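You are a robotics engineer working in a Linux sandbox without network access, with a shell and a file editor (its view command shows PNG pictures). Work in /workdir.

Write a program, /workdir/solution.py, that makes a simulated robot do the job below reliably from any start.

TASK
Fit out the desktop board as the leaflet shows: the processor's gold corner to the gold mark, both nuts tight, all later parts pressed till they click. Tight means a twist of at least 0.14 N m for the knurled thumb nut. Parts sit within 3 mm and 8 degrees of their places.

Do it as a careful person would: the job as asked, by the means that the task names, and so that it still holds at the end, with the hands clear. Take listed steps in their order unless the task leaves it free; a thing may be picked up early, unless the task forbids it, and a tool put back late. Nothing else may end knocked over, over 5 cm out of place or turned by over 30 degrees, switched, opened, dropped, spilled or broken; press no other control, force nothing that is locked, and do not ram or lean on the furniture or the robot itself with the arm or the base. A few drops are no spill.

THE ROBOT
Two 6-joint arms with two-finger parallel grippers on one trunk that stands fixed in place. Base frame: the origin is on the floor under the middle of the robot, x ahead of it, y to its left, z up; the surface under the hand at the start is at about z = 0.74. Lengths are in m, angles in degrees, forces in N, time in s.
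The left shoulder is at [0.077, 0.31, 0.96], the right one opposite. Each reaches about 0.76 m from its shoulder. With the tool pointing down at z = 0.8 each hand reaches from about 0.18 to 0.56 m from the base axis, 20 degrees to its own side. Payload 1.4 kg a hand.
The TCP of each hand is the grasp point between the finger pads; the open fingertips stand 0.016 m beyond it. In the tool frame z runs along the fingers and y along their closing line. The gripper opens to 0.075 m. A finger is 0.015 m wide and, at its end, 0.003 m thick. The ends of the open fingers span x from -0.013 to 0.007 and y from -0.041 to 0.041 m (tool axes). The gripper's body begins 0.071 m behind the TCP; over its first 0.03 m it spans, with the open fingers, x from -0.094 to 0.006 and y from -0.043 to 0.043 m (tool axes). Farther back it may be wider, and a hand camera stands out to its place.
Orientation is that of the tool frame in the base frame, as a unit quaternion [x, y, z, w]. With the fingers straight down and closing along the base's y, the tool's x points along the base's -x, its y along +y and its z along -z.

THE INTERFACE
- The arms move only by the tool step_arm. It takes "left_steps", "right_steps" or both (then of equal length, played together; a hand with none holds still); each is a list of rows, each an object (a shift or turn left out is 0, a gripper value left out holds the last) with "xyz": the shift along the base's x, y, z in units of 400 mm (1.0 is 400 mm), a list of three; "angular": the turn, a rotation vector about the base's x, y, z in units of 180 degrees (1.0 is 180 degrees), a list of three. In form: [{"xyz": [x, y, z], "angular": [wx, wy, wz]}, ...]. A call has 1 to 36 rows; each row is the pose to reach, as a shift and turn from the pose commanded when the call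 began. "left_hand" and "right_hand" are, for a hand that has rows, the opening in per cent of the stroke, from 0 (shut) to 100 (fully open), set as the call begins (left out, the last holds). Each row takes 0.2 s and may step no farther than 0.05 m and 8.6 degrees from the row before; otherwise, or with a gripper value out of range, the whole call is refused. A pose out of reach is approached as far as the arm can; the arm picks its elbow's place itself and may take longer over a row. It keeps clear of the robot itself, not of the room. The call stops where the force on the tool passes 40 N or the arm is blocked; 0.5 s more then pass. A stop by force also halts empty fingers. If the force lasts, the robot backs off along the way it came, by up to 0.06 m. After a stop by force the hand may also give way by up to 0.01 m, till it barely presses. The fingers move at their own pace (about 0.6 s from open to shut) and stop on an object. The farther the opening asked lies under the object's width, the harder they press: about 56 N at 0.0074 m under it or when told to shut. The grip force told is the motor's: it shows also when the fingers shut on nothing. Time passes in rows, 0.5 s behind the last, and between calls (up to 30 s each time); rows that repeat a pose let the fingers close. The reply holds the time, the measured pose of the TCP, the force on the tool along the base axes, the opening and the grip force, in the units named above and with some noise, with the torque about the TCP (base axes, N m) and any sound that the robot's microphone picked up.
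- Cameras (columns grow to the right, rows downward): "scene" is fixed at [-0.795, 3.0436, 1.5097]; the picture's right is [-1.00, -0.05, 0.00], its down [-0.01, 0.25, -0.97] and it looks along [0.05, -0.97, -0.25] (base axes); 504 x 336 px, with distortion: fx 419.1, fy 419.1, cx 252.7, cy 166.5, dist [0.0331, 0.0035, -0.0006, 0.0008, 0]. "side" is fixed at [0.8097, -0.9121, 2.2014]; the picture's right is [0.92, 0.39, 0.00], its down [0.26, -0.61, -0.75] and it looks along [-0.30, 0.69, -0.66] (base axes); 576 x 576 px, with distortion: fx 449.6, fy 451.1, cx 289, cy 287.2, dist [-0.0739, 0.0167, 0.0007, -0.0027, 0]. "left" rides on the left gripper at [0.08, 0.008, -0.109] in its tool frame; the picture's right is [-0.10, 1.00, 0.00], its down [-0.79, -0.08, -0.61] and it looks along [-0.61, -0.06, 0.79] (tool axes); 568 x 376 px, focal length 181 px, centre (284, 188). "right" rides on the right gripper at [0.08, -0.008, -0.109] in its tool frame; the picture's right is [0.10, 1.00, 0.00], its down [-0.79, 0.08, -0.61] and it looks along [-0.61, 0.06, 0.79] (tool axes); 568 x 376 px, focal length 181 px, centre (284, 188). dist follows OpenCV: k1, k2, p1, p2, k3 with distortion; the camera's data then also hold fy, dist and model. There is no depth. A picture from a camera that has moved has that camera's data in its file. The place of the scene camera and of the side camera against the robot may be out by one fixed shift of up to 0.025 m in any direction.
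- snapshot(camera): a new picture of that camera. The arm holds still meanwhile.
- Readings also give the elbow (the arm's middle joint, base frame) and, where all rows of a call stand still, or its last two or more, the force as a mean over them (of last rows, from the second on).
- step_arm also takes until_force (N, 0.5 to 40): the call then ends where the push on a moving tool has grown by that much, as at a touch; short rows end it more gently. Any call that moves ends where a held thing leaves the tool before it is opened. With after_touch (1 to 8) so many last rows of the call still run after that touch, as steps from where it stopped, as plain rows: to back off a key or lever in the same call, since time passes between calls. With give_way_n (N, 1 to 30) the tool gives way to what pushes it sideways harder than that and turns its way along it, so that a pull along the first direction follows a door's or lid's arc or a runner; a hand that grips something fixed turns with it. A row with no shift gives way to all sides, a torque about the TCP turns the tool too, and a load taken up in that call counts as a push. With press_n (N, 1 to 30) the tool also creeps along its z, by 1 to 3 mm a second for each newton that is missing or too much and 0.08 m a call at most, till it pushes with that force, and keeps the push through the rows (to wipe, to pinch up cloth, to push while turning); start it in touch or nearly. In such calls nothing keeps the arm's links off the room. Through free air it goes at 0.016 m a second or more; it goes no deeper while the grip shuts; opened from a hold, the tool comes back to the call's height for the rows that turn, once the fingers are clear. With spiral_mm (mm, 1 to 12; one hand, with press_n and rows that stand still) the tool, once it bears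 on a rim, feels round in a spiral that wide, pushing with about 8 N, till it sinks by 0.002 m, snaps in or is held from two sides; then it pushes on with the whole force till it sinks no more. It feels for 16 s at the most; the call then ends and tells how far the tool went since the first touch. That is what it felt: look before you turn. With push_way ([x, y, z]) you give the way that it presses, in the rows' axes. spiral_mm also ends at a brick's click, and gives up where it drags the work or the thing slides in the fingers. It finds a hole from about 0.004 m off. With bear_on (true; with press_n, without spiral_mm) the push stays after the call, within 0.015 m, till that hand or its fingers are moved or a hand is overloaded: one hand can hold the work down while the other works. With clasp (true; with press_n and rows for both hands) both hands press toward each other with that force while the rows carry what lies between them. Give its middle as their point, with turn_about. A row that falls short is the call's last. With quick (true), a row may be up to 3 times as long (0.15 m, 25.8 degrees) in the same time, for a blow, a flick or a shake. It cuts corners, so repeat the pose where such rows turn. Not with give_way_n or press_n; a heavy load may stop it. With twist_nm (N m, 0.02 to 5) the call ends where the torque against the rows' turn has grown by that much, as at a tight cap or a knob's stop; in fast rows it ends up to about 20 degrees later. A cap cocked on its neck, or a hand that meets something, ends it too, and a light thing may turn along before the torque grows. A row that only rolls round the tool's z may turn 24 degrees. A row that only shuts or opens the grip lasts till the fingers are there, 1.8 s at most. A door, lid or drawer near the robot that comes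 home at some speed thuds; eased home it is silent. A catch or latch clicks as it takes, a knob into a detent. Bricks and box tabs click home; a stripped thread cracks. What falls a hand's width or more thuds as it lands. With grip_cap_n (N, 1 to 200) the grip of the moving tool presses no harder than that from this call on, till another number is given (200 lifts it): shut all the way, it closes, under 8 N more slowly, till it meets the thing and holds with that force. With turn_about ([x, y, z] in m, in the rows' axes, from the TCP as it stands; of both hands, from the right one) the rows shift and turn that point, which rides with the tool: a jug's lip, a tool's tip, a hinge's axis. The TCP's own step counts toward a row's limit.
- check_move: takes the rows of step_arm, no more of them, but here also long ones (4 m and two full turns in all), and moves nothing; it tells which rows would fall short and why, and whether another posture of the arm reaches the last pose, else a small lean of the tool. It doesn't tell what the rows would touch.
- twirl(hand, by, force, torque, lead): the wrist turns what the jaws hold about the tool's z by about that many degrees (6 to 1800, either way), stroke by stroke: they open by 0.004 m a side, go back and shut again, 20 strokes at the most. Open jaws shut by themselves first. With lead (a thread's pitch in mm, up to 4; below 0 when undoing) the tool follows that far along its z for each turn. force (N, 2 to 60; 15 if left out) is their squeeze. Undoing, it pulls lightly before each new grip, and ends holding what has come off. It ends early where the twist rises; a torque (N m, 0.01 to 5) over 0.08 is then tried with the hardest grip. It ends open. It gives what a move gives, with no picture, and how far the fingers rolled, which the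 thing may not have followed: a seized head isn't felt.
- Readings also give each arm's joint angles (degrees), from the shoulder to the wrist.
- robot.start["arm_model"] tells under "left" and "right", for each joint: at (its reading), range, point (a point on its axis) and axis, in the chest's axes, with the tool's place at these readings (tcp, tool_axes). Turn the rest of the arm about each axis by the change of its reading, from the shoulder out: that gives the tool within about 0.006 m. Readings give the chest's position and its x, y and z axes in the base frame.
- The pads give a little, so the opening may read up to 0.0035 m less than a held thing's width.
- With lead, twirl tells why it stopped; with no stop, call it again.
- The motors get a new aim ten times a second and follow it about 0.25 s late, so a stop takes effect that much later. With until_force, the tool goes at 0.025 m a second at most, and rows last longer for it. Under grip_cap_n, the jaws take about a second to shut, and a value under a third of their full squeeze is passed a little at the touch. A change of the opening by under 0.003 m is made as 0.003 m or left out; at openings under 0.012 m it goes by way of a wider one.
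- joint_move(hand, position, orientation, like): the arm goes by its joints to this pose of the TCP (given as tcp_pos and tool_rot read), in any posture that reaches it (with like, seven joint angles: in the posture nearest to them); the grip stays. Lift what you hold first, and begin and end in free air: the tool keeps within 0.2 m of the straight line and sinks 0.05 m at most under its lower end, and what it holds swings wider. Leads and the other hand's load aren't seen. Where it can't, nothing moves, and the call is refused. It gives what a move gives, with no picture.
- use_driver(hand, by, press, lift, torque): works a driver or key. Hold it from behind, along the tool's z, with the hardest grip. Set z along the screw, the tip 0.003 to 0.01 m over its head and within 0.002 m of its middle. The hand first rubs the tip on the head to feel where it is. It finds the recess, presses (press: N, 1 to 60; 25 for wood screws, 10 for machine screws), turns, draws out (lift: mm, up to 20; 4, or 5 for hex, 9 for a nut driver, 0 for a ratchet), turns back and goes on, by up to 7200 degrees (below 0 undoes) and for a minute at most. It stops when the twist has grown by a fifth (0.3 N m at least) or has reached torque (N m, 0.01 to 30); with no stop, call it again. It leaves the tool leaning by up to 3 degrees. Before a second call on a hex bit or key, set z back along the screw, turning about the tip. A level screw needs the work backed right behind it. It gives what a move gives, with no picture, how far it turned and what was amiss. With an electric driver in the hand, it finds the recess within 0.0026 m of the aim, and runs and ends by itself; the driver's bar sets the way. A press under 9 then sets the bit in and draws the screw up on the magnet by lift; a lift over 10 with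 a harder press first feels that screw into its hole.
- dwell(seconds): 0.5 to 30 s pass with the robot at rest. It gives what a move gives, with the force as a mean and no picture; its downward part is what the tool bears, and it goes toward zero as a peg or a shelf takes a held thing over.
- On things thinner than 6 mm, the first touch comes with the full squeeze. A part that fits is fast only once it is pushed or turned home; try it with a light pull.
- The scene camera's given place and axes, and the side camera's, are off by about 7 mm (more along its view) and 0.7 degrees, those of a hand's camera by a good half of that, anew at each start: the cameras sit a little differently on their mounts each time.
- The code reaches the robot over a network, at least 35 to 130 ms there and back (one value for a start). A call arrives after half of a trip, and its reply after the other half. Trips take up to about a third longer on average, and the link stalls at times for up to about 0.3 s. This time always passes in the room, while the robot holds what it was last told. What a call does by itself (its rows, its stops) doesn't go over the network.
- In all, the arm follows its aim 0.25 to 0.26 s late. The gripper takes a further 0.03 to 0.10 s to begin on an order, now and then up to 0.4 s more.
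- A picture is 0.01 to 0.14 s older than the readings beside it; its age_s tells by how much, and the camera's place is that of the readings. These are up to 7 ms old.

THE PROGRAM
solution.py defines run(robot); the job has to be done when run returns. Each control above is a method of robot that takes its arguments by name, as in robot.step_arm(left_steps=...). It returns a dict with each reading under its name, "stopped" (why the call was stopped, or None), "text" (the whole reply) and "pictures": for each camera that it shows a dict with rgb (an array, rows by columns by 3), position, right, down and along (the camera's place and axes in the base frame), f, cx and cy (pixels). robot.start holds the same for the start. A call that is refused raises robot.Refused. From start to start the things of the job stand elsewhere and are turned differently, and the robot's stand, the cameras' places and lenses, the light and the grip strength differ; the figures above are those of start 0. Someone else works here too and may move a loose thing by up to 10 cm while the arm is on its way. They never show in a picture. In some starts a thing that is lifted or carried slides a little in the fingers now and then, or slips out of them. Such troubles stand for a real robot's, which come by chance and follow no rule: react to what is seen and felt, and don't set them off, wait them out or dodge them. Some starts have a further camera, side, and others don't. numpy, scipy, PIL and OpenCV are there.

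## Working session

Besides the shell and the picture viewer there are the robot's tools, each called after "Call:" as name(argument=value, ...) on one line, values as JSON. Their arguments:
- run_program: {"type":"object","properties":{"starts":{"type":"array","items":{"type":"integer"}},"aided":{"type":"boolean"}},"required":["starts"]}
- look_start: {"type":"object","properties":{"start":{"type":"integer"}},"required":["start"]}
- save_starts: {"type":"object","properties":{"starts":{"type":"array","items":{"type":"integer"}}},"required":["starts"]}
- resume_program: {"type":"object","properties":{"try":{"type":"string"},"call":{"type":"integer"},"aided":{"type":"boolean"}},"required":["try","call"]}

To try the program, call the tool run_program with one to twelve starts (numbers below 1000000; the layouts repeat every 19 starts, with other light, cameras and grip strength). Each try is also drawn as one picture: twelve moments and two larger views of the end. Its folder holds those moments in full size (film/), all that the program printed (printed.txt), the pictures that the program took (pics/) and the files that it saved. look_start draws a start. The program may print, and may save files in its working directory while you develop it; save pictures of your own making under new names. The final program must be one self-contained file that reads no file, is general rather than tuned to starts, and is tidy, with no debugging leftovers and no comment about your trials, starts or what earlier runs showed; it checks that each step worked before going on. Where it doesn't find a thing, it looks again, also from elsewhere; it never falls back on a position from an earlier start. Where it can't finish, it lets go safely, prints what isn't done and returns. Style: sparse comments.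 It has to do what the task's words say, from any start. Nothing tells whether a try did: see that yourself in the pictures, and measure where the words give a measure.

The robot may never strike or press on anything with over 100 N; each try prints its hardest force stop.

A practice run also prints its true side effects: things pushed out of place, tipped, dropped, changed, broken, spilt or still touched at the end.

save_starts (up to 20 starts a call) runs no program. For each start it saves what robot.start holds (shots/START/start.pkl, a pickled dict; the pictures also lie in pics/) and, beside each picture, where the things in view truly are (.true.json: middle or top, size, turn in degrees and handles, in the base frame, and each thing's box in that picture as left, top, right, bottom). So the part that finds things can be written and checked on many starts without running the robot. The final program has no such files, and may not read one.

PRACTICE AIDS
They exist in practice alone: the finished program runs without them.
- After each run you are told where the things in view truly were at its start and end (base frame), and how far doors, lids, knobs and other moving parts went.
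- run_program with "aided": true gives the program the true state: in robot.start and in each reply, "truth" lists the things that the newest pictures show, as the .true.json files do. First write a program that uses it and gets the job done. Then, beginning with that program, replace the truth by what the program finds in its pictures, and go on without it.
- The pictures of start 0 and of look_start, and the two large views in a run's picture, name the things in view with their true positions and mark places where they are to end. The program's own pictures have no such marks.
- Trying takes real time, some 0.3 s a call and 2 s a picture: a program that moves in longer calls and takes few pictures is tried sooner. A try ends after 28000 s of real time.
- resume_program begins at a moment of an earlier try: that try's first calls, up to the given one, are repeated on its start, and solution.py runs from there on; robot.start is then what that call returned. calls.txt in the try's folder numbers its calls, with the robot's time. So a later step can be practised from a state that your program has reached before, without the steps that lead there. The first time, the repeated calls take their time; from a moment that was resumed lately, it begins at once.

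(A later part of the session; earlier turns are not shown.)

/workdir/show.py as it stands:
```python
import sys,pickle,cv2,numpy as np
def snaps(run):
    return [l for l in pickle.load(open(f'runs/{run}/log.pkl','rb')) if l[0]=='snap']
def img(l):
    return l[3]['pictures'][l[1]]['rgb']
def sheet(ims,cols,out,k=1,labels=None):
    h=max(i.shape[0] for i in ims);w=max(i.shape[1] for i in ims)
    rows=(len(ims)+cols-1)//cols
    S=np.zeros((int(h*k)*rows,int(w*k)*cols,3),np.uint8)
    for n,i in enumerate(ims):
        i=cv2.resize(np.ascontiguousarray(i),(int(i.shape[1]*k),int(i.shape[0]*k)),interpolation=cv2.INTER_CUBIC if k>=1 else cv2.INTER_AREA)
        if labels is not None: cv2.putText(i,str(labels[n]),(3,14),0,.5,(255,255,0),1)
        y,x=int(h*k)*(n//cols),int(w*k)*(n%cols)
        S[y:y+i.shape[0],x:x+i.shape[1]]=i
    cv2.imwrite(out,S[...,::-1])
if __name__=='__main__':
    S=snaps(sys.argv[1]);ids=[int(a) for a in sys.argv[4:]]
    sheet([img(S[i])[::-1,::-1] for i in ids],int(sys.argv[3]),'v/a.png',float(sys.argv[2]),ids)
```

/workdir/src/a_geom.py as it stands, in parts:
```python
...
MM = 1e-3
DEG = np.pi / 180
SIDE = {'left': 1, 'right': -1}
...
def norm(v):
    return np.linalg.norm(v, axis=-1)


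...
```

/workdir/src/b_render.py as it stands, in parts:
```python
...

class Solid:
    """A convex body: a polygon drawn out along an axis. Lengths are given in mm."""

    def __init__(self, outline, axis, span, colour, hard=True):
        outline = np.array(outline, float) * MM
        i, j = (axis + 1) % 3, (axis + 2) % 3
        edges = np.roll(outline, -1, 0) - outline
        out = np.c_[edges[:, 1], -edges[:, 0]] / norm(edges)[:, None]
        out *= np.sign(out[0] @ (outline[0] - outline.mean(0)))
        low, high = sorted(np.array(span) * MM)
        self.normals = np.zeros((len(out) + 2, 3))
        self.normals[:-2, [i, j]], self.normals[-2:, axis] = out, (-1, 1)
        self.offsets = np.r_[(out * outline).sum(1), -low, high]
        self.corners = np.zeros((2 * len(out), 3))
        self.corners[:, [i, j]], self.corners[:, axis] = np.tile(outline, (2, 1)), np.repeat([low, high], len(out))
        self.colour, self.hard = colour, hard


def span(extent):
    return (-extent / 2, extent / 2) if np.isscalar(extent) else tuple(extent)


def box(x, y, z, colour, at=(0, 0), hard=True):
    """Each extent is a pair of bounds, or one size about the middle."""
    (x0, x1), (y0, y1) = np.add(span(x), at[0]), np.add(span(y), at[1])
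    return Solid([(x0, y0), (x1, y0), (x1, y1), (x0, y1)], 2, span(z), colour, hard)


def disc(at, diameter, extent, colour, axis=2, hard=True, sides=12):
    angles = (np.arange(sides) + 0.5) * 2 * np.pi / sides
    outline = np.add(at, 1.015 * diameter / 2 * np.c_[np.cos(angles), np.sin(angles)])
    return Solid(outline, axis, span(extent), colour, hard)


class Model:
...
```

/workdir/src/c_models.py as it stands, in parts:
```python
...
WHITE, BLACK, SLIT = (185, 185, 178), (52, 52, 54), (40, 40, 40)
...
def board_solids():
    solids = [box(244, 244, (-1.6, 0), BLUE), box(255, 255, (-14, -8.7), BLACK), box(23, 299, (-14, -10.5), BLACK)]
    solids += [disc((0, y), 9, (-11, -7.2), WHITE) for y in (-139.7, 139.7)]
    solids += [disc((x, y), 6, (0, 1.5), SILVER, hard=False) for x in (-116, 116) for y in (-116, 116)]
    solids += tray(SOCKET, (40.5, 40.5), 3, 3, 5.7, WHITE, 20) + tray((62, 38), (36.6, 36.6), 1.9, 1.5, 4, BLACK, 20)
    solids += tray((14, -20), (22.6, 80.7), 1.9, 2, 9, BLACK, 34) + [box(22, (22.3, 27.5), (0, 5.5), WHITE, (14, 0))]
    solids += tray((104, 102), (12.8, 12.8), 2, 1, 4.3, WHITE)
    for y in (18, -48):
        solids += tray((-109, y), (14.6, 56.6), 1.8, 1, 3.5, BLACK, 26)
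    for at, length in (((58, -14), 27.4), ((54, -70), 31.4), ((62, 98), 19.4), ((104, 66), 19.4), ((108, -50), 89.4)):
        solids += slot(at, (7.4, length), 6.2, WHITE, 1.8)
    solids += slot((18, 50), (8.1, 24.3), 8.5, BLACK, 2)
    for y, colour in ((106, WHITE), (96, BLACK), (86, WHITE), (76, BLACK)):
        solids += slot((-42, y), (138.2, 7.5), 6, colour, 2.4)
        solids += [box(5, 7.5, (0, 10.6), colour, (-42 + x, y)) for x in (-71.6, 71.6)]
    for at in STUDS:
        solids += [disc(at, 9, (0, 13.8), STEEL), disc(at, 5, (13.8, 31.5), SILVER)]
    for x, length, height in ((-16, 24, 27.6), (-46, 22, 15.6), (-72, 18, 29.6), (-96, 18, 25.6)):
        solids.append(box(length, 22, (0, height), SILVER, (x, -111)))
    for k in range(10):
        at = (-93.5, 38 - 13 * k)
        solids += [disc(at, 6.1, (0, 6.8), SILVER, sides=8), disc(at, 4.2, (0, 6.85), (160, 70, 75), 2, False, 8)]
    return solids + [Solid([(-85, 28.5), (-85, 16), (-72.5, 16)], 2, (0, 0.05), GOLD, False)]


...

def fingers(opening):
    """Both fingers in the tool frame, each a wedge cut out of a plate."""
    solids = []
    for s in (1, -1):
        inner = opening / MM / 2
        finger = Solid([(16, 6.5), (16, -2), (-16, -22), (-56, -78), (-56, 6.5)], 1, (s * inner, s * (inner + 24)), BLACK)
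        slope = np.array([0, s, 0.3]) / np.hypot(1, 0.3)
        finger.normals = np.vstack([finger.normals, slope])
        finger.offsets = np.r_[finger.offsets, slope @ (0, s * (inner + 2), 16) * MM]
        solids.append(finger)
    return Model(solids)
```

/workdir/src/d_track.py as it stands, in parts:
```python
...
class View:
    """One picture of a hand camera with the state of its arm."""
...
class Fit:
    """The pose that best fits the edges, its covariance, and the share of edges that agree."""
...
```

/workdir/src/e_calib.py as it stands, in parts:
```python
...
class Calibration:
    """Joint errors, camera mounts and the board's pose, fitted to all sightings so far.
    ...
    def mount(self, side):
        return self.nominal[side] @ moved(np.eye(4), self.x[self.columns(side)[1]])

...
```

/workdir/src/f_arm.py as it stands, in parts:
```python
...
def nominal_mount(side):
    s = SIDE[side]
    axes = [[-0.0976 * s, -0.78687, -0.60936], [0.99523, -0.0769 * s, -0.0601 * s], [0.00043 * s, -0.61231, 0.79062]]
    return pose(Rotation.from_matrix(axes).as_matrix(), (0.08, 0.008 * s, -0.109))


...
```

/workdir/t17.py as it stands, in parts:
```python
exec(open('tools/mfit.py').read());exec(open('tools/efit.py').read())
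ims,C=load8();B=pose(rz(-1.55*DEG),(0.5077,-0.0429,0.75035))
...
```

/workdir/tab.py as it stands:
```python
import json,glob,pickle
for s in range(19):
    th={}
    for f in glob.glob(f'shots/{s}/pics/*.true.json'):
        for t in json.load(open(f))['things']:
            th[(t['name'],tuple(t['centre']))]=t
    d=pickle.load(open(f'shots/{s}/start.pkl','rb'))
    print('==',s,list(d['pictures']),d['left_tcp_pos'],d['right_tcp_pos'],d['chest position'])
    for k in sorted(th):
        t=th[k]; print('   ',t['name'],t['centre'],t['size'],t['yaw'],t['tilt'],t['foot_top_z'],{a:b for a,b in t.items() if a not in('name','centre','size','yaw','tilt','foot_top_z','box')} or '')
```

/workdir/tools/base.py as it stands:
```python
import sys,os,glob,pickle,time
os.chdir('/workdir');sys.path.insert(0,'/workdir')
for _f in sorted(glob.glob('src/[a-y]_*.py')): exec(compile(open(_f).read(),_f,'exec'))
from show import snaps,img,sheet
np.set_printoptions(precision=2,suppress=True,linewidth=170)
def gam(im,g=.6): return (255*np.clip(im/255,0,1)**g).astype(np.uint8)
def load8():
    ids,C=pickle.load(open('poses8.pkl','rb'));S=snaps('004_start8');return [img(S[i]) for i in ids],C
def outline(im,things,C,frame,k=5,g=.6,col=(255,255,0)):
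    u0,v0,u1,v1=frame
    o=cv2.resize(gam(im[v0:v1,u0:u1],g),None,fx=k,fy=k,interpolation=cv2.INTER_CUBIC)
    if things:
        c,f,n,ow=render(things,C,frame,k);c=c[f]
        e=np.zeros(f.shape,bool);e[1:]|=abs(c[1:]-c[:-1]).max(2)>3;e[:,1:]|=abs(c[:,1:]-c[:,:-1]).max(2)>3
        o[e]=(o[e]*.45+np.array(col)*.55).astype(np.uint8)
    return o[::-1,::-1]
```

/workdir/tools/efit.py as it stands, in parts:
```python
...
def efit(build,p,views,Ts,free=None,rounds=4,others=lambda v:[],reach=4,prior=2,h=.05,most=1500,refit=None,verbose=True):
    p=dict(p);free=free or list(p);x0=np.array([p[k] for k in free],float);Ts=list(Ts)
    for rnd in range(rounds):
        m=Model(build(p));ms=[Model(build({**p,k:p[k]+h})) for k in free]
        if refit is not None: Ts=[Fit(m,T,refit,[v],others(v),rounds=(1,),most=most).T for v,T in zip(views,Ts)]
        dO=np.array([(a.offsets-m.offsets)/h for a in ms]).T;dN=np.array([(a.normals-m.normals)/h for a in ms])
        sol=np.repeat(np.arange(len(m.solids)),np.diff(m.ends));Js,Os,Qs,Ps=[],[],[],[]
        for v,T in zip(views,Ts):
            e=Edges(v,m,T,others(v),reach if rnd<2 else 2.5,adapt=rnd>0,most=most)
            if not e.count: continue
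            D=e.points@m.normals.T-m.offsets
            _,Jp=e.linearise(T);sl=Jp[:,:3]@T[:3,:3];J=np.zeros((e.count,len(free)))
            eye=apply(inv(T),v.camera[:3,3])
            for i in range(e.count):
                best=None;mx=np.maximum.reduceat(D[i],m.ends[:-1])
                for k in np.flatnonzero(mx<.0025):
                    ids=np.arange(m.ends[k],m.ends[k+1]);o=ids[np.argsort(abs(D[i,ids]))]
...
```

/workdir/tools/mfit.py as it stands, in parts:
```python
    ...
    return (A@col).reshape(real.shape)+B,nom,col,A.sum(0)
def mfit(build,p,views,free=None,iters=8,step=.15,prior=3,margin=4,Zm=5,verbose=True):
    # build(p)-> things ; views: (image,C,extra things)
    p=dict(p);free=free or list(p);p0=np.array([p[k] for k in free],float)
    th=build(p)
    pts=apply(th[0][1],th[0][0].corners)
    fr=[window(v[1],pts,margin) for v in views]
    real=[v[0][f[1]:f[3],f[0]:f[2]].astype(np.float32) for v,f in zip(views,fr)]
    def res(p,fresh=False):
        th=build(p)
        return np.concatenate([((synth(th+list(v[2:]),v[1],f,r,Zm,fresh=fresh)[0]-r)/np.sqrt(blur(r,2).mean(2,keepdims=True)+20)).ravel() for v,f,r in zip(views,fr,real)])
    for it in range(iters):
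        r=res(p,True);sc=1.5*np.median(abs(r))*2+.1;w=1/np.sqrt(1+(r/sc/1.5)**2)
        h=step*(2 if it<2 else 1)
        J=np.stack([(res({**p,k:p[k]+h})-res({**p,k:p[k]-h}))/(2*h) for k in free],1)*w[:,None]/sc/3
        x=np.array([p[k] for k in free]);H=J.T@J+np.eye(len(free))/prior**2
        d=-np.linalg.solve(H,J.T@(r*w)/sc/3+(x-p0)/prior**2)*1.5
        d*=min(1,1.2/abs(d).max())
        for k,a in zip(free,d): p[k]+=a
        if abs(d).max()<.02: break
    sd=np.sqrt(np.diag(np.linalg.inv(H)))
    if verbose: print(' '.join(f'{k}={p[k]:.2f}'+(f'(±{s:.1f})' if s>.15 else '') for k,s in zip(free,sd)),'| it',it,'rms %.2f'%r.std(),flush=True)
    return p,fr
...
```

```bash
cd /workdir && cat > t18.py <<'E'
exec(open('tools/base.py').read())
V,M,LOG,c=pickle.load(open('runs/007_start8/log.pkl','rb'))
cal=Calibration({s:nominal_mount(s) for s in SIDE});cal.__dict__.update(c)
print(cal.x[36:66].reshape(5,6)/DEG, cal.x[66:69]*1e3,cal.x[69:72]/DEG);print(np.sqrt(np.diag(cal.covariance))[66:69]*1e3)
print([round(v['opening']*1e3) for v in V])
mt=cal.mount('right')
o=[]
for i in (3,9,14,28):
    v=V[i];o.append(outline(v['pixels'],[(fingers(v['opening']),np.eye(4))],mt,(120,130,450,376),3,.45))
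sheet(o,2,'v/a.png')
E
python3 t18.py; python3 tab.py | head -40
```

```text
[[-0.17 -0.2   0.57  1.04 -0.96  0.09]
 [ 0.    0.05 -0.01  0.25 -0.01 -0.06]
 [-0.2  -0.08  0.    0.05 -0.03  0.13]
 [-0.27 -0.14 -0.27  0.12 -0.16  0.07]
 [-0.04 -0.01  0.01 -0.01  0.09 -0.03]] [-1.34 -0.24 -5.92] [0.03 0.22 0.24]
[1.27 0.39 0.38]
[75, 24, 18, 42, 53, 48, 72, 66, 51, 72, 58, 46, 63, 27, 70, 27, 13, 10, 73, 33, 51, 51, 34, 50, 11, 29, 64, 0, 0, 0, 0, 0, 0, 0, 0, 0]
== 0 ['scene', 'right', 'left', 'side'] [0.2643, 0.4536, 0.9926] [0.3126, -0.1174, 0.9727] [-0.0, -0.0001, 0.9598]
    cooler fan [0.595, -0.271, 0.747] [0.058, 0.058, 0.015] 56.0 0 [0.74, 0.755] 
    desktop processor [0.407, -0.19, 0.756] [0.04, 0.04, 0.007] -89.0 0 [0.753, 0.76] 
    drive heat sink [0.493, -0.314, 0.758] [0.08, 0.022, 0.011] -89.0 0 [0.753, 0.764] 
    fast network card [0.44, 0.233, 0.75] [0.069, 0.016, 0.054] -141.0 90 [0.738, 0.762] 
    finned cooler [0.392, -0.056, 0.757] [0.132, 0.062, 0.034] -97.0 0 [0.74, 0.774] 
    knurled thumb nut [0.62, -0.183, 0.752] [0.02, 0.02, 0.024] -167.0 0 [0.74, 0.764] 
    knurled thumb nut [0.735, -0.017, 0.752] [0.02, 0.02, 0.024] -45.0 0 [0.74, 0.764] 
    long heat sink [0.376, 0.062, 0.747] [0.056, 0.014, 0.024] 50.0 90 [0.74, 0.754] 
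    long heat sink [0.702, -0.184, 0.747] [0.056, 0.014, 0.024] 73.0 90 [0.74, 0.754] 
    red memory stick [0.435, 0.355, 0.763] [0.007, 0.133, 0.034] -91.0 0 [0.746, 0.78] 
    red memory stick [0.435, 0.401, 0.763] [0.007, 0.133, 0.034] -91.0 0 [0.746, 0.78] 
    socket frame [0.417, -0.317, 0.757] [0.058, 0.074, 0.008] -89.0 0 [0.753, 0.761] 
    square heat sink [0.712, 0.308, 0.747] [0.036, 0.036, 0.015] 173.0 0 [0.74, 0.755] 
    stick drive [0.488, -0.204, 0.755] [0.08, 0.022, 0.004] -89.0 0 [0.753, 0.757] 
    twin fan video card [0.647, 0.318, 0.781] [0.147, 0.017, 0.07] -91.0 0 [0.746, 0.816] 
    wireless module [0.422, 0.147, 0.747] [0.03, 0.009, 0.032] 1.0 90 [0.74, 0.753] 
== 1 ['scene', 'right', 'left', 'side'] [0.2888, 0.4166, 0.9978] [0.3051, -0.2496, 1.0145] [-0.0, 0.0001, 0.9599]
    cooler fan [0.742, -0.361, 0.747] [0.058, 0.058, 0.015] 123.0 0 [0.74, 0.755] 
    desktop processor [0.404, -0.282, 0.756] [0.04, 0.04, 0.007] -93.0 0 [0.753, 0.76] 
    drive heat sink [0.48, -0.412, 0.758] [0.08, 0.022, 0.011] -93.0 0 [0.753, 0.764] 
    fast network card [0.443, 0.335, 0.747] [0.069, 0.016, 0.054] -175.0 102 [0.729, 0.765] 
    finned cooler [0.572, -0.335, 0.757] [0.132, 0.062, 0.034] -87.0 0 [0.74, 0.774] 
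    knurled thumb nut [0.363, -0.155, 0.752] [0.02, 0.02, 0.024] -63.0 0 [0.74, 0.764] 
    knurled thumb nut [0.698, -0.263, 0.752] [0.02, 0.02, 0.024] -160.0 0 [0.74, 0.764] 
    long heat sink [0.362, -0.002, 0.747] [0.056, 0.014, 0.024] -30.0 90 [0.74, 0.754] 
    long heat sink [0.585, -0.241, 0.747] [0.056, 0.014, 0.024] 30.0 90 [0.74, 0.754] 
    red memory stick [0.425, 0.248, 0.763] [0.007, 0.133, 0.034] -93.0 0 [0.746, 0.78] 
    red memory stick [0.428, 0.293, 0.763] [0.007, 0.133, 0.034] -93.0 0 [0.746, 0.78] 
    socket frame [0.404, -0.409, 0.757] [0.058, 0.074, 0.008] -93.0 0 [0.753, 0.761] 
    square heat sink [0.573, 0.325, 0.75] [0.036, 0.036, 0.015] 84.0 9 [0.74, 0.761] 
    stick drive [0.483, -0.302, 0.755] [0.08, 0.022, 0.004] -93.0 0 [0.753, 0.757] 
    twin fan video card [0.635, 0.201, 0.781] [0.147, 0.017, 0.07] -93.0 0 [0.746, 0.816] 
    wireless module [0.353, -0.077, 0.744] [0.03, 0.009, 0.032] -29.0 90 [0.74, 0.749] 
== 2 ['scene', 'right', 'left', 'side'] [0.2669, 0.0617, 1.0024] [0.3124, -0.2409, 0.9989] [0.0002, -0.0002, 0.9601]
    cooler fan [0.778, -0.393, 0.747] [0.058, 0.058, 0.015] -141.0 0 [0.74, 0.755] 
    desktop processor [0.405, -0.244, 0.756] [0.04, 0.04, 0.007] -87.0 0 [0.753, 0.76] 
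    drive heat sink [0.495, -0.365, 0.758] [0.08, 0.022, 0.011] -87.0 0 [0.753, 0.764] 
    fast network card [0.47, 0.263, 0.753] [0.069, 0.016, 0.054] -13.0 90 [0.745, 0.761] 
    finned cooler [0.639, -0.194, 0.757] [0.132, 0.062, 0.034] 88.0 0 [0.74, 0.774] Traceback (most recent call last):
  File "/workdir/tab.py", line 10, in <module>
    t=th[k]; print('   ',t['name'],t['centre'],t['size'],t['yaw'],t['tilt'],t['foot_top_z'],{a:b for a,b in t.items() if a not in('name','centre','size','yaw','tilt','foot_top_z','box')} or '')
             ~~~~~^^^^^^^^^^^^^^^^^^^^^^^^^^^^^^^^^^^^^^^^^^^^^^^^^^^^^^^^^^^^^^^^^^^^^^^^^^^^^^^^^^^^^^^^^^^^^^^^^^^^^^^^^^^^^^^^^^^^^^^^^^^^^^^^^^^^^^^^^^^^^^^^^^^^^^^^^^^^^^^^^^^^^^^^^^^^^^^
BrokenPipeError: [Errno 32] Broken pipe
```

View /workdir/v/a.png

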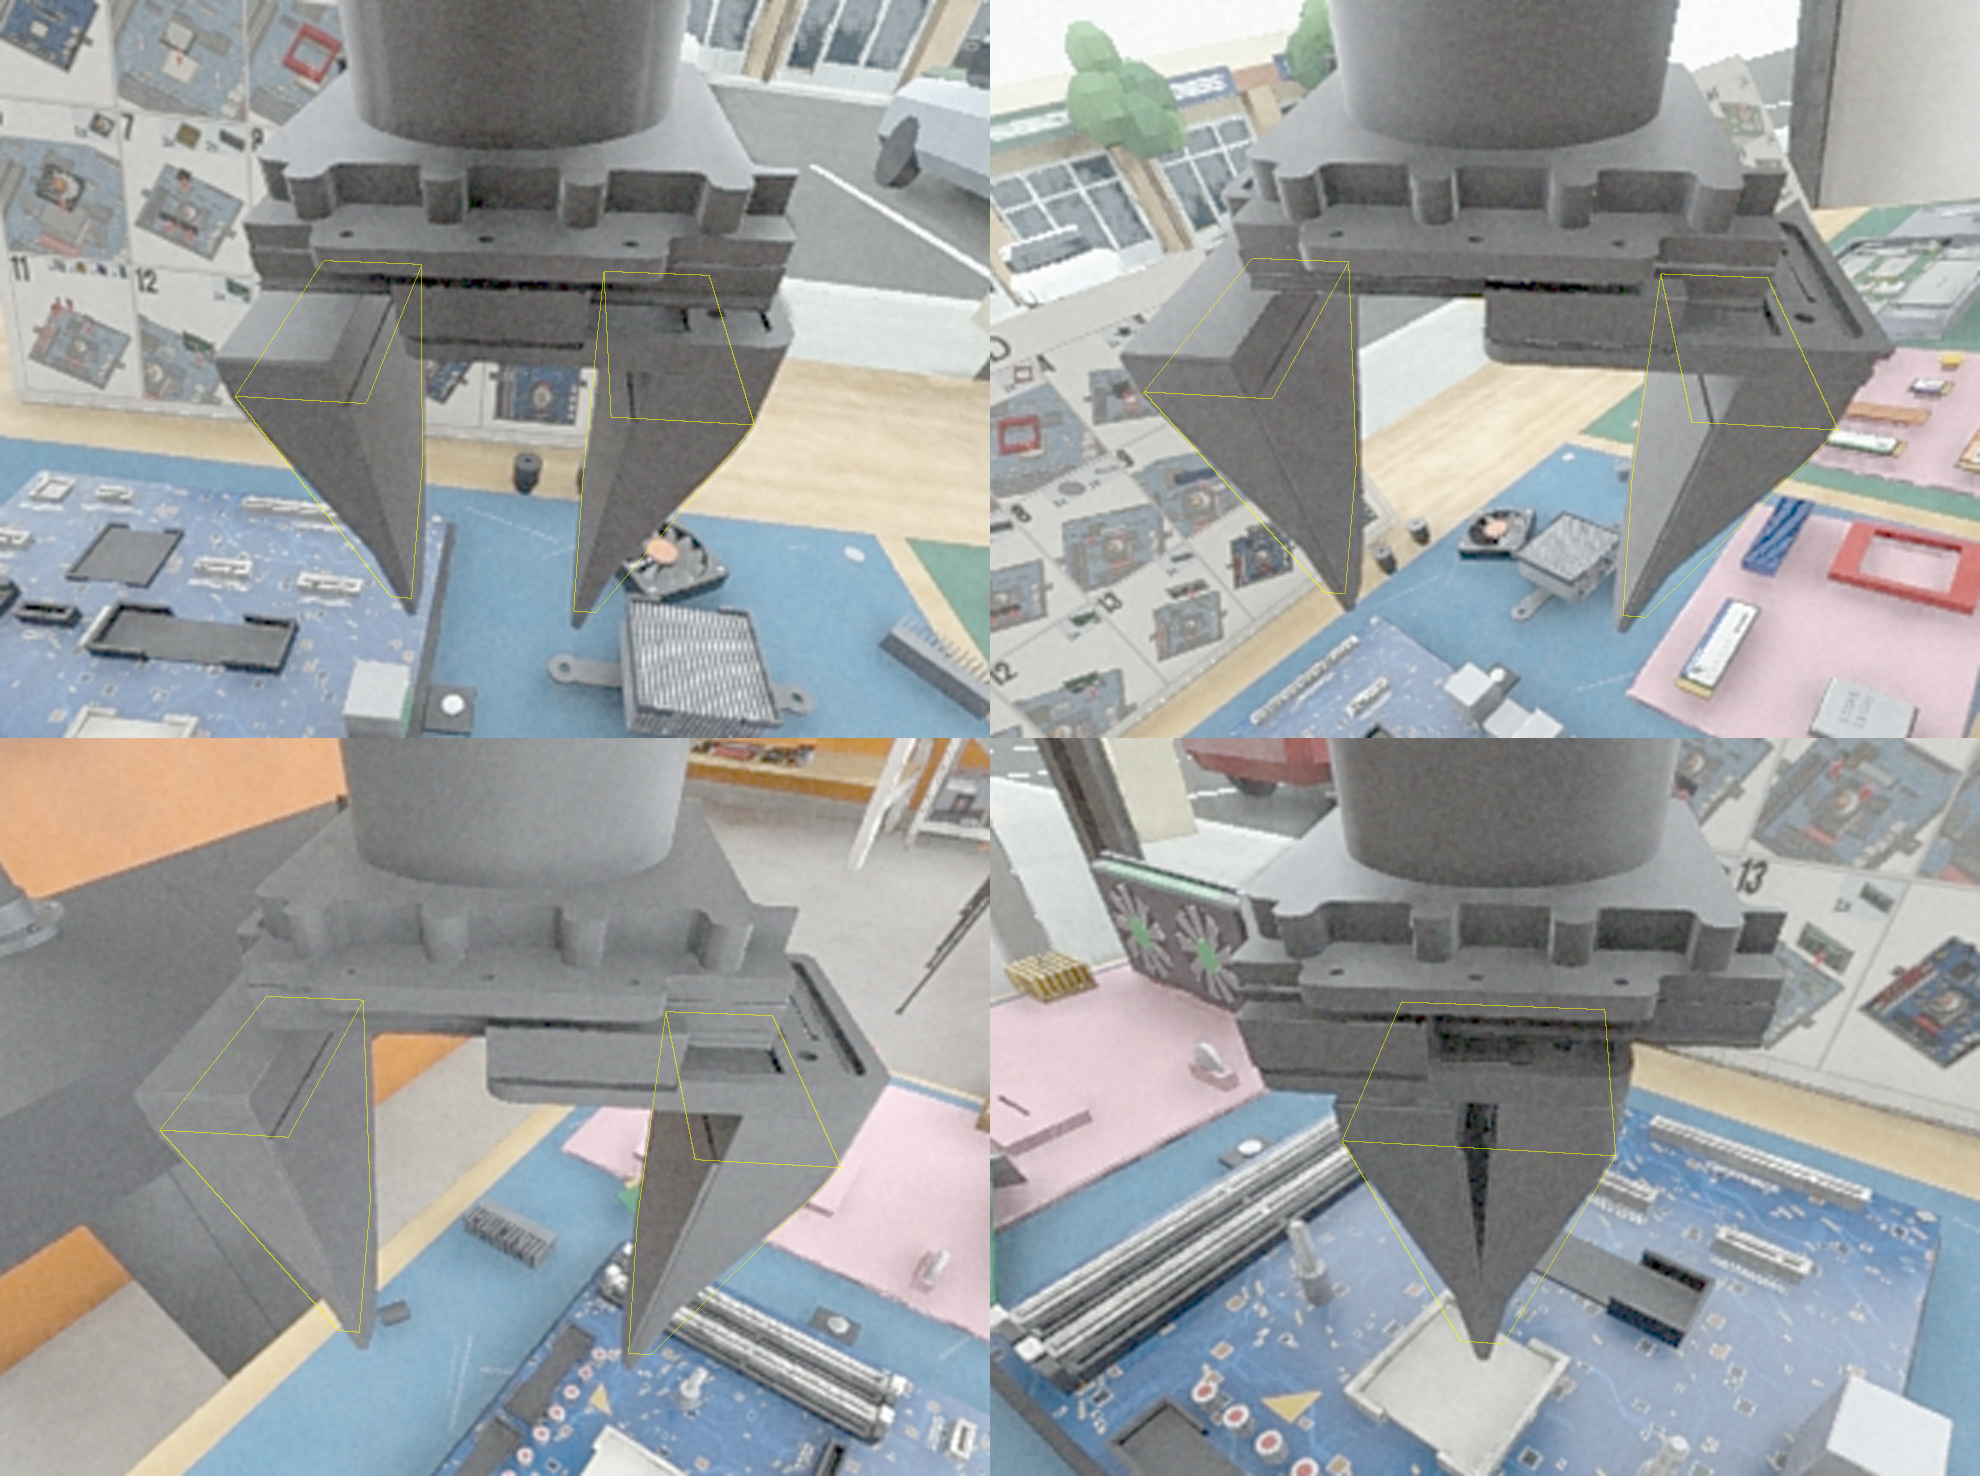

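```bash
cd /workdir && cat > t19.py <<'E'
exec(open('tools/base.py').read())
V,M,LOG,c=pickle.load(open('runs/007_start8/log.pkl','rb'))
def st(ids,fr,k=6):
    im=np.mean([V[i]['pixels'].astype(float) for i in ids],0)[fr[1]:fr[3],fr[0]:fr[2]]
    im=np.clip((im-20)/110,0,1)**.7*255
    return cv2.resize(im.astype(np.uint8),None,fx=k,fy=k,interpolation=cv2.INTER_CUBIC)[::-1,::-1]
fr=(140,150,430,300)
a=st([6,9],fr);b=st(range(27,36),fr)
cv2.imwrite('v/a.png',np.vstack([a,b[200:]])[...,::-1])
E
python3 t19.py
```

```text
(no output)
```

View /workdir/v/a.png

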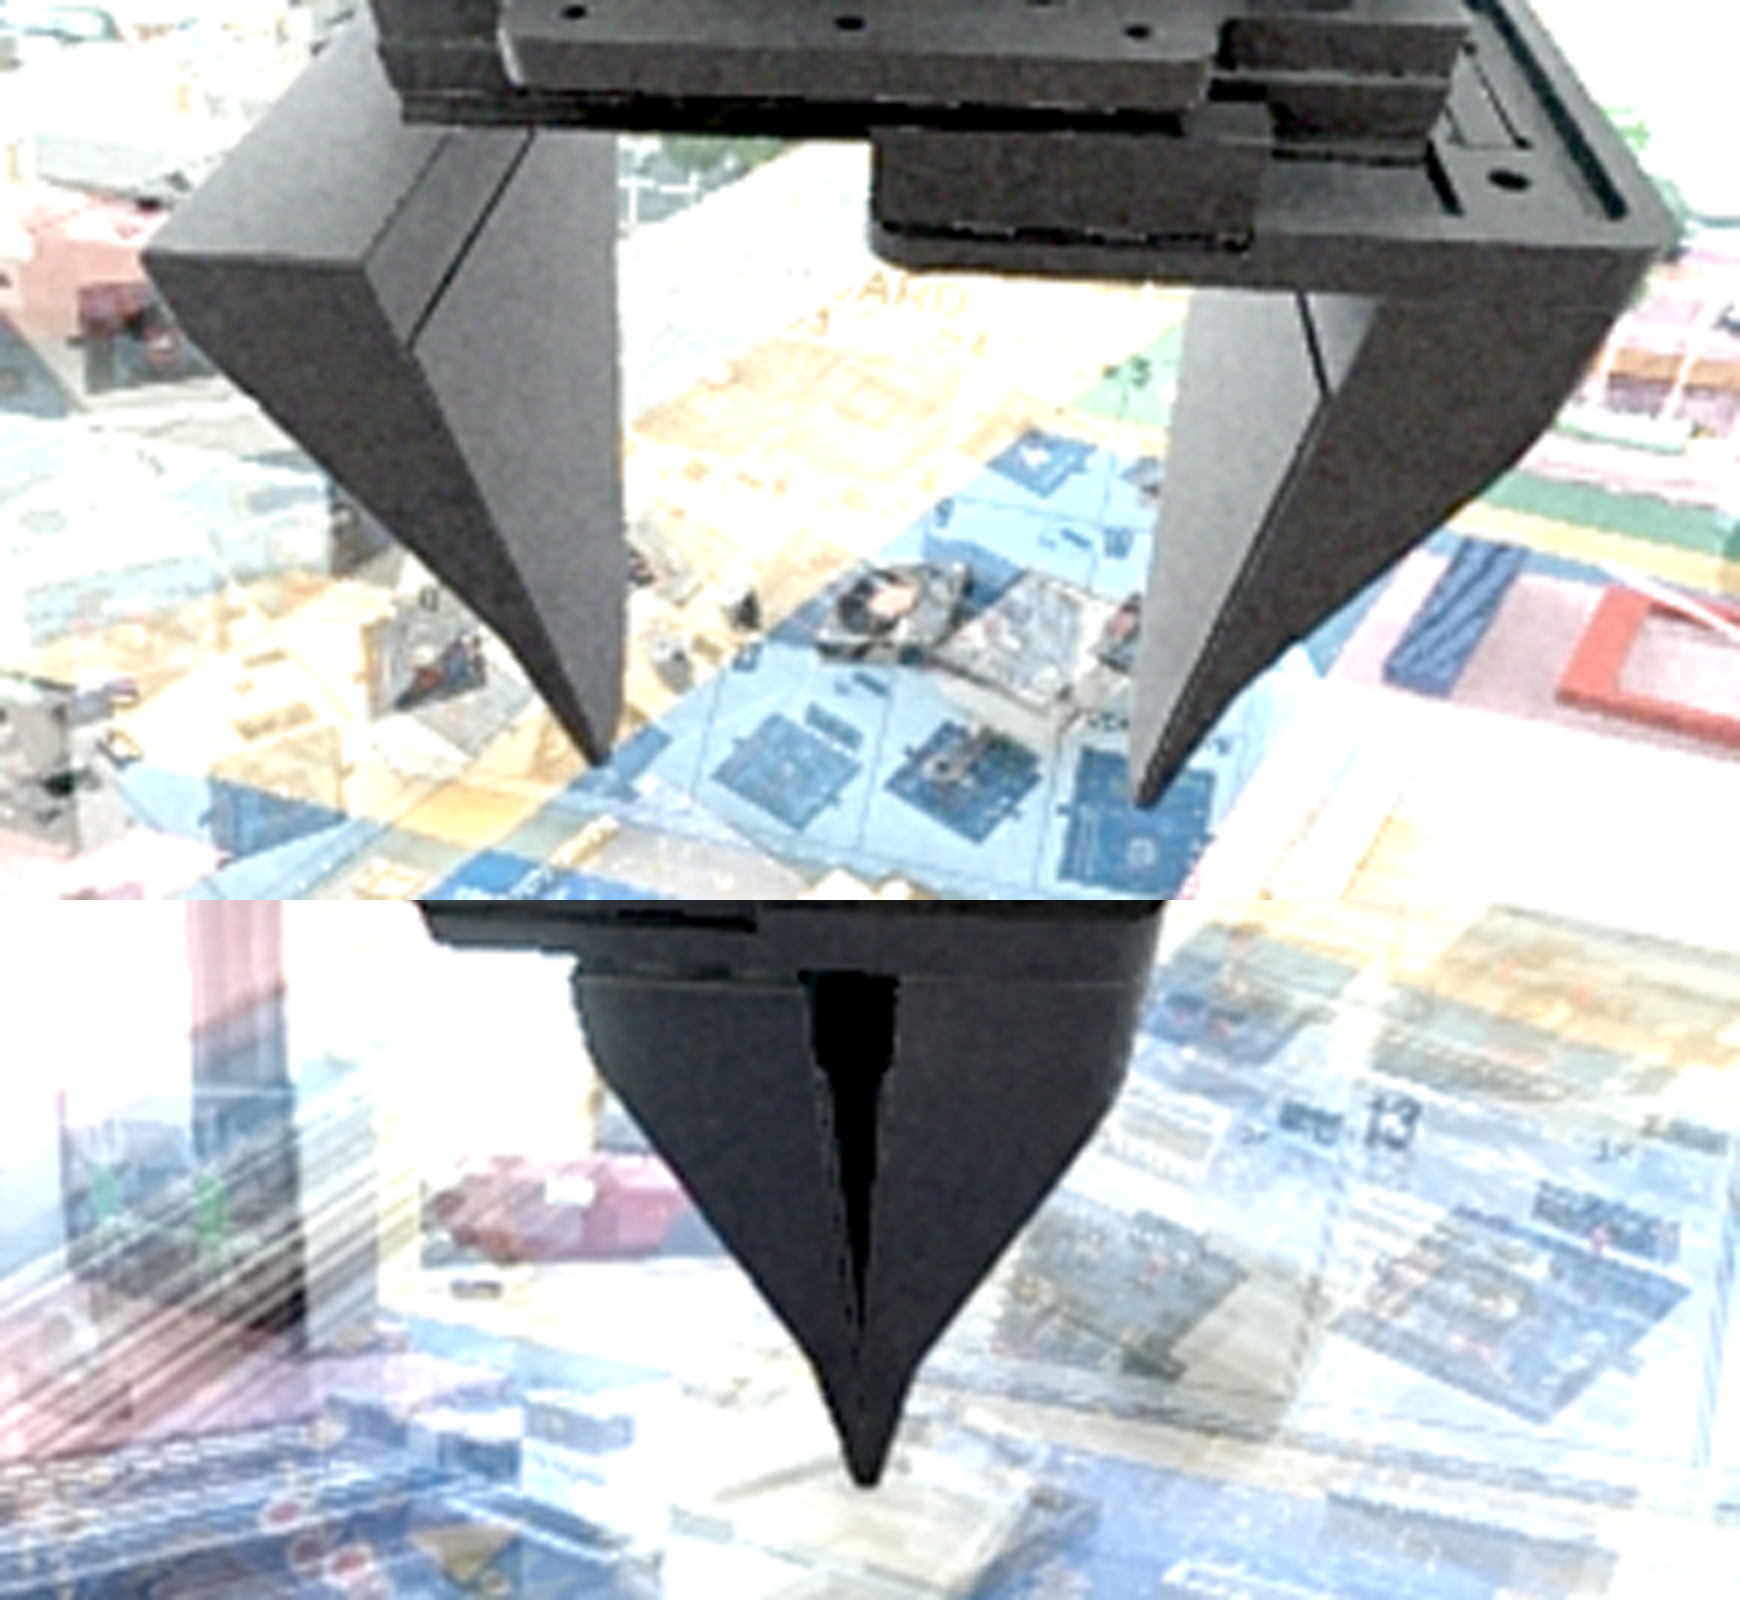

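```bash
cd /workdir && python3 - <<'E'
s=open('src/b_render.py').read()
old=s[s.index('class Solid:'):s.index('def span(extent)')]
new='''class Solid:
    """A convex body within planes. One that isn't hard is only a mark on another."""

    def __init__(self, normals, offsets, corners, colour, hard=True):
        self.normals, self.offsets, self.corners, self.colour, self.hard = normals, offsets, corners, colour, hard


def prism(outline, axis, extent, colour, hard=True):
    """A polygon drawn out along an axis. Here and below lengths are given in mm."""
    outline = np.array(outline, float) * MM
    i, j = (axis + 1) % 3, (axis + 2) % 3
    edges = np.roll(outline, -1, 0) - outline
    out = np.c_[edges[:, 1], -edges[:, 0]] / norm(edges)[:, None]
    out *= np.sign(out[0] @ (outline[0] - outline.mean(0)))
    low, high = sorted(np.array(span(extent)) * MM)
    normals, corners = np.zeros((len(out) + 2, 3)), np.zeros((2 * len(out), 3))
    normals[:-2, [i, j]], normals[-2:, axis] = out, (-1, 1)
    corners[:, [i, j]], corners[:, axis] = np.tile(outline, (2, 1)), np.repeat([low, high], len(out))
    return Solid(normals, np.r_[(out * outline).sum(1), -low, high], corners, colour, hard)


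def taper(first, last, colour, hard=True):
    """The body between two level rectangles, each given as x bounds, y bounds and z."""
    corners = np.array([[(x, y, z) for x, y in ((a, c), (b, c), (b, d), (a, d))] for (a, b), (c, d), z in (first, last)]) * MM
    normals = np.vstack([np.cross(np.roll(corners[0], -1, 0) - corners[0], corners[1] - corners[0]), Z, Z])
    points = np.vstack([corners[0], corners[:, 0]])
    normals *= (np.sign(((points - corners.mean((0, 1))) * normals).sum(1)) / norm(normals))[:, None]
    return Solid(normals, (normals * points).sum(1), corners.reshape(8, 3), colour, hard)


'''
s=s.replace(old,new)
s=s.replace("return Solid([(x0, y0), (x1, y0), (x1, y1), (x0, y1)], 2, span(z), colour, hard)","return prism([(x0, y0), (x1, y0), (x1, y1), (x0, y1)], 2, z, colour, hard)")
s=s.replace("return Solid(outline, axis, span(extent), colour, hard)","return prism(outline, axis, extent, colour, hard)")
open('src/b_render.py','w').write(s)
s=open('src/c_models.py').read()
s=s.replace("Solid([(-85","prism([(-85")
s=s[:s.index('def fingers')]
open('src/c_models.py','w').write(s)
s=open('tools/efit.py').read()
s=s.replace('''        m=Model(build(p));ms=[Model(build({**p,k:p[k]+h})) for k in free]
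        if refit is not None: Ts=[Fit(m,T,refit,[v],others(v),rounds=(1,),most=most).T for v,T in zip(views,Ts)]
        dO=np.array([(a.offsets-m.offsets)/h for a in ms]).T;dN=np.array([(a.normals-m.normals)/h for a in ms])
        sol=np.repeat(np.arange(len(m.solids)),np.diff(m.ends));Js,Os,Qs,Ps=[],[],[],[]
        for v,T in zip(views,Ts):
''','''        Js,Os,Qs,Ps=[],[],[],[];m=None
        for iv,(v,T) in enumerate(zip(views,Ts)):
            if m is None or perview:
                bl=(lambda p:build(p,v)) if perview else build
                m=Model(bl(p));ms=[Model(bl({**p,k:p[k]+h})) for k in free]
                dO=np.array([(a.offsets-m.offsets)/h for a in ms]).T;dN=np.array([(a.normals-m.normals)/h for a in ms])
            if refit is not None: T=Ts[iv]=Fit(m,T,refit,[v],others(v),rounds=(1,),most=most).T
''').replace("verbose=True)","verbose=True,perview=False)")
open('tools/efit.py','w').write(s)
E
cat > t20.py <<'E'
exec(open('tools/mfit.py').read());exec(open('tools/efit.py').read())
V,M,LOG,c=pickle.load(open('runs/007_start8/log.pkl','rb'))
cal=Calibration({s:nominal_mount(s) for s in SIDE});cal.__dict__.update(c);mt=cal.mount('right')
views=[]
for d in V[:29]:
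    v=View('right',d['pixels'],None,None,d['opening']);v.camera=mt;v.blocked[250:]=1;views.append(v)
def build(p,v):
    out=[];h=v.opening/MM/2
    for s in(1,-1):
        sec=lambda n,z:((p['b'+n],p['f0']+p['fs']*(16-z)),tuple(sorted((p['y']+s*(h+p['i'+n]),p['y']+s*(h+p['o'+n])))),z)
        a,b,c=sec('0',p['z0']),sec('1',p['z1']),sec('2',p['z2'])
        out+=[taper(a,b,BLACK),taper(b,c,BLACK),taper(c,(c[0],c[1],-70),BLACK)]
    return out
p=dict(y=0,f0=7,fs=0,z0=22,z1=4,z2=-44,b0=0,b1=-13,b2=-60,i0=0,i1=0,i2=2.3,o0=1,o1=5,o2=24)
p,_=efit(build,p,views,[np.eye(4)]*len(views),rounds=7,perview=True,prior=4,most=400)
o=[outline(views[i].pixels,[(Model(build(p,views[i])),np.eye(4))],mt,(140,140,430,290),3,.45) for i in (3,9,14,28)]
sheet(o,2,'v/a.png')
E
time python3 t20.py
```

```text
y=0.17 f0=4.18 fs=0.02 z0=19.90(±1.1) z1=2.01(±0.2) z2=-38.80 b0=-8.60(±1.5) b1=-16.73(±0.3) b2=-55.94(±0.5) i0=1.28 i1=-0.02 i2=2.90 o0=2.37(±0.2) o1=5.08 o2=23.69 | share 0.48
real	0m18.315s
user	0m18.213s
sys	0m0.632s
```

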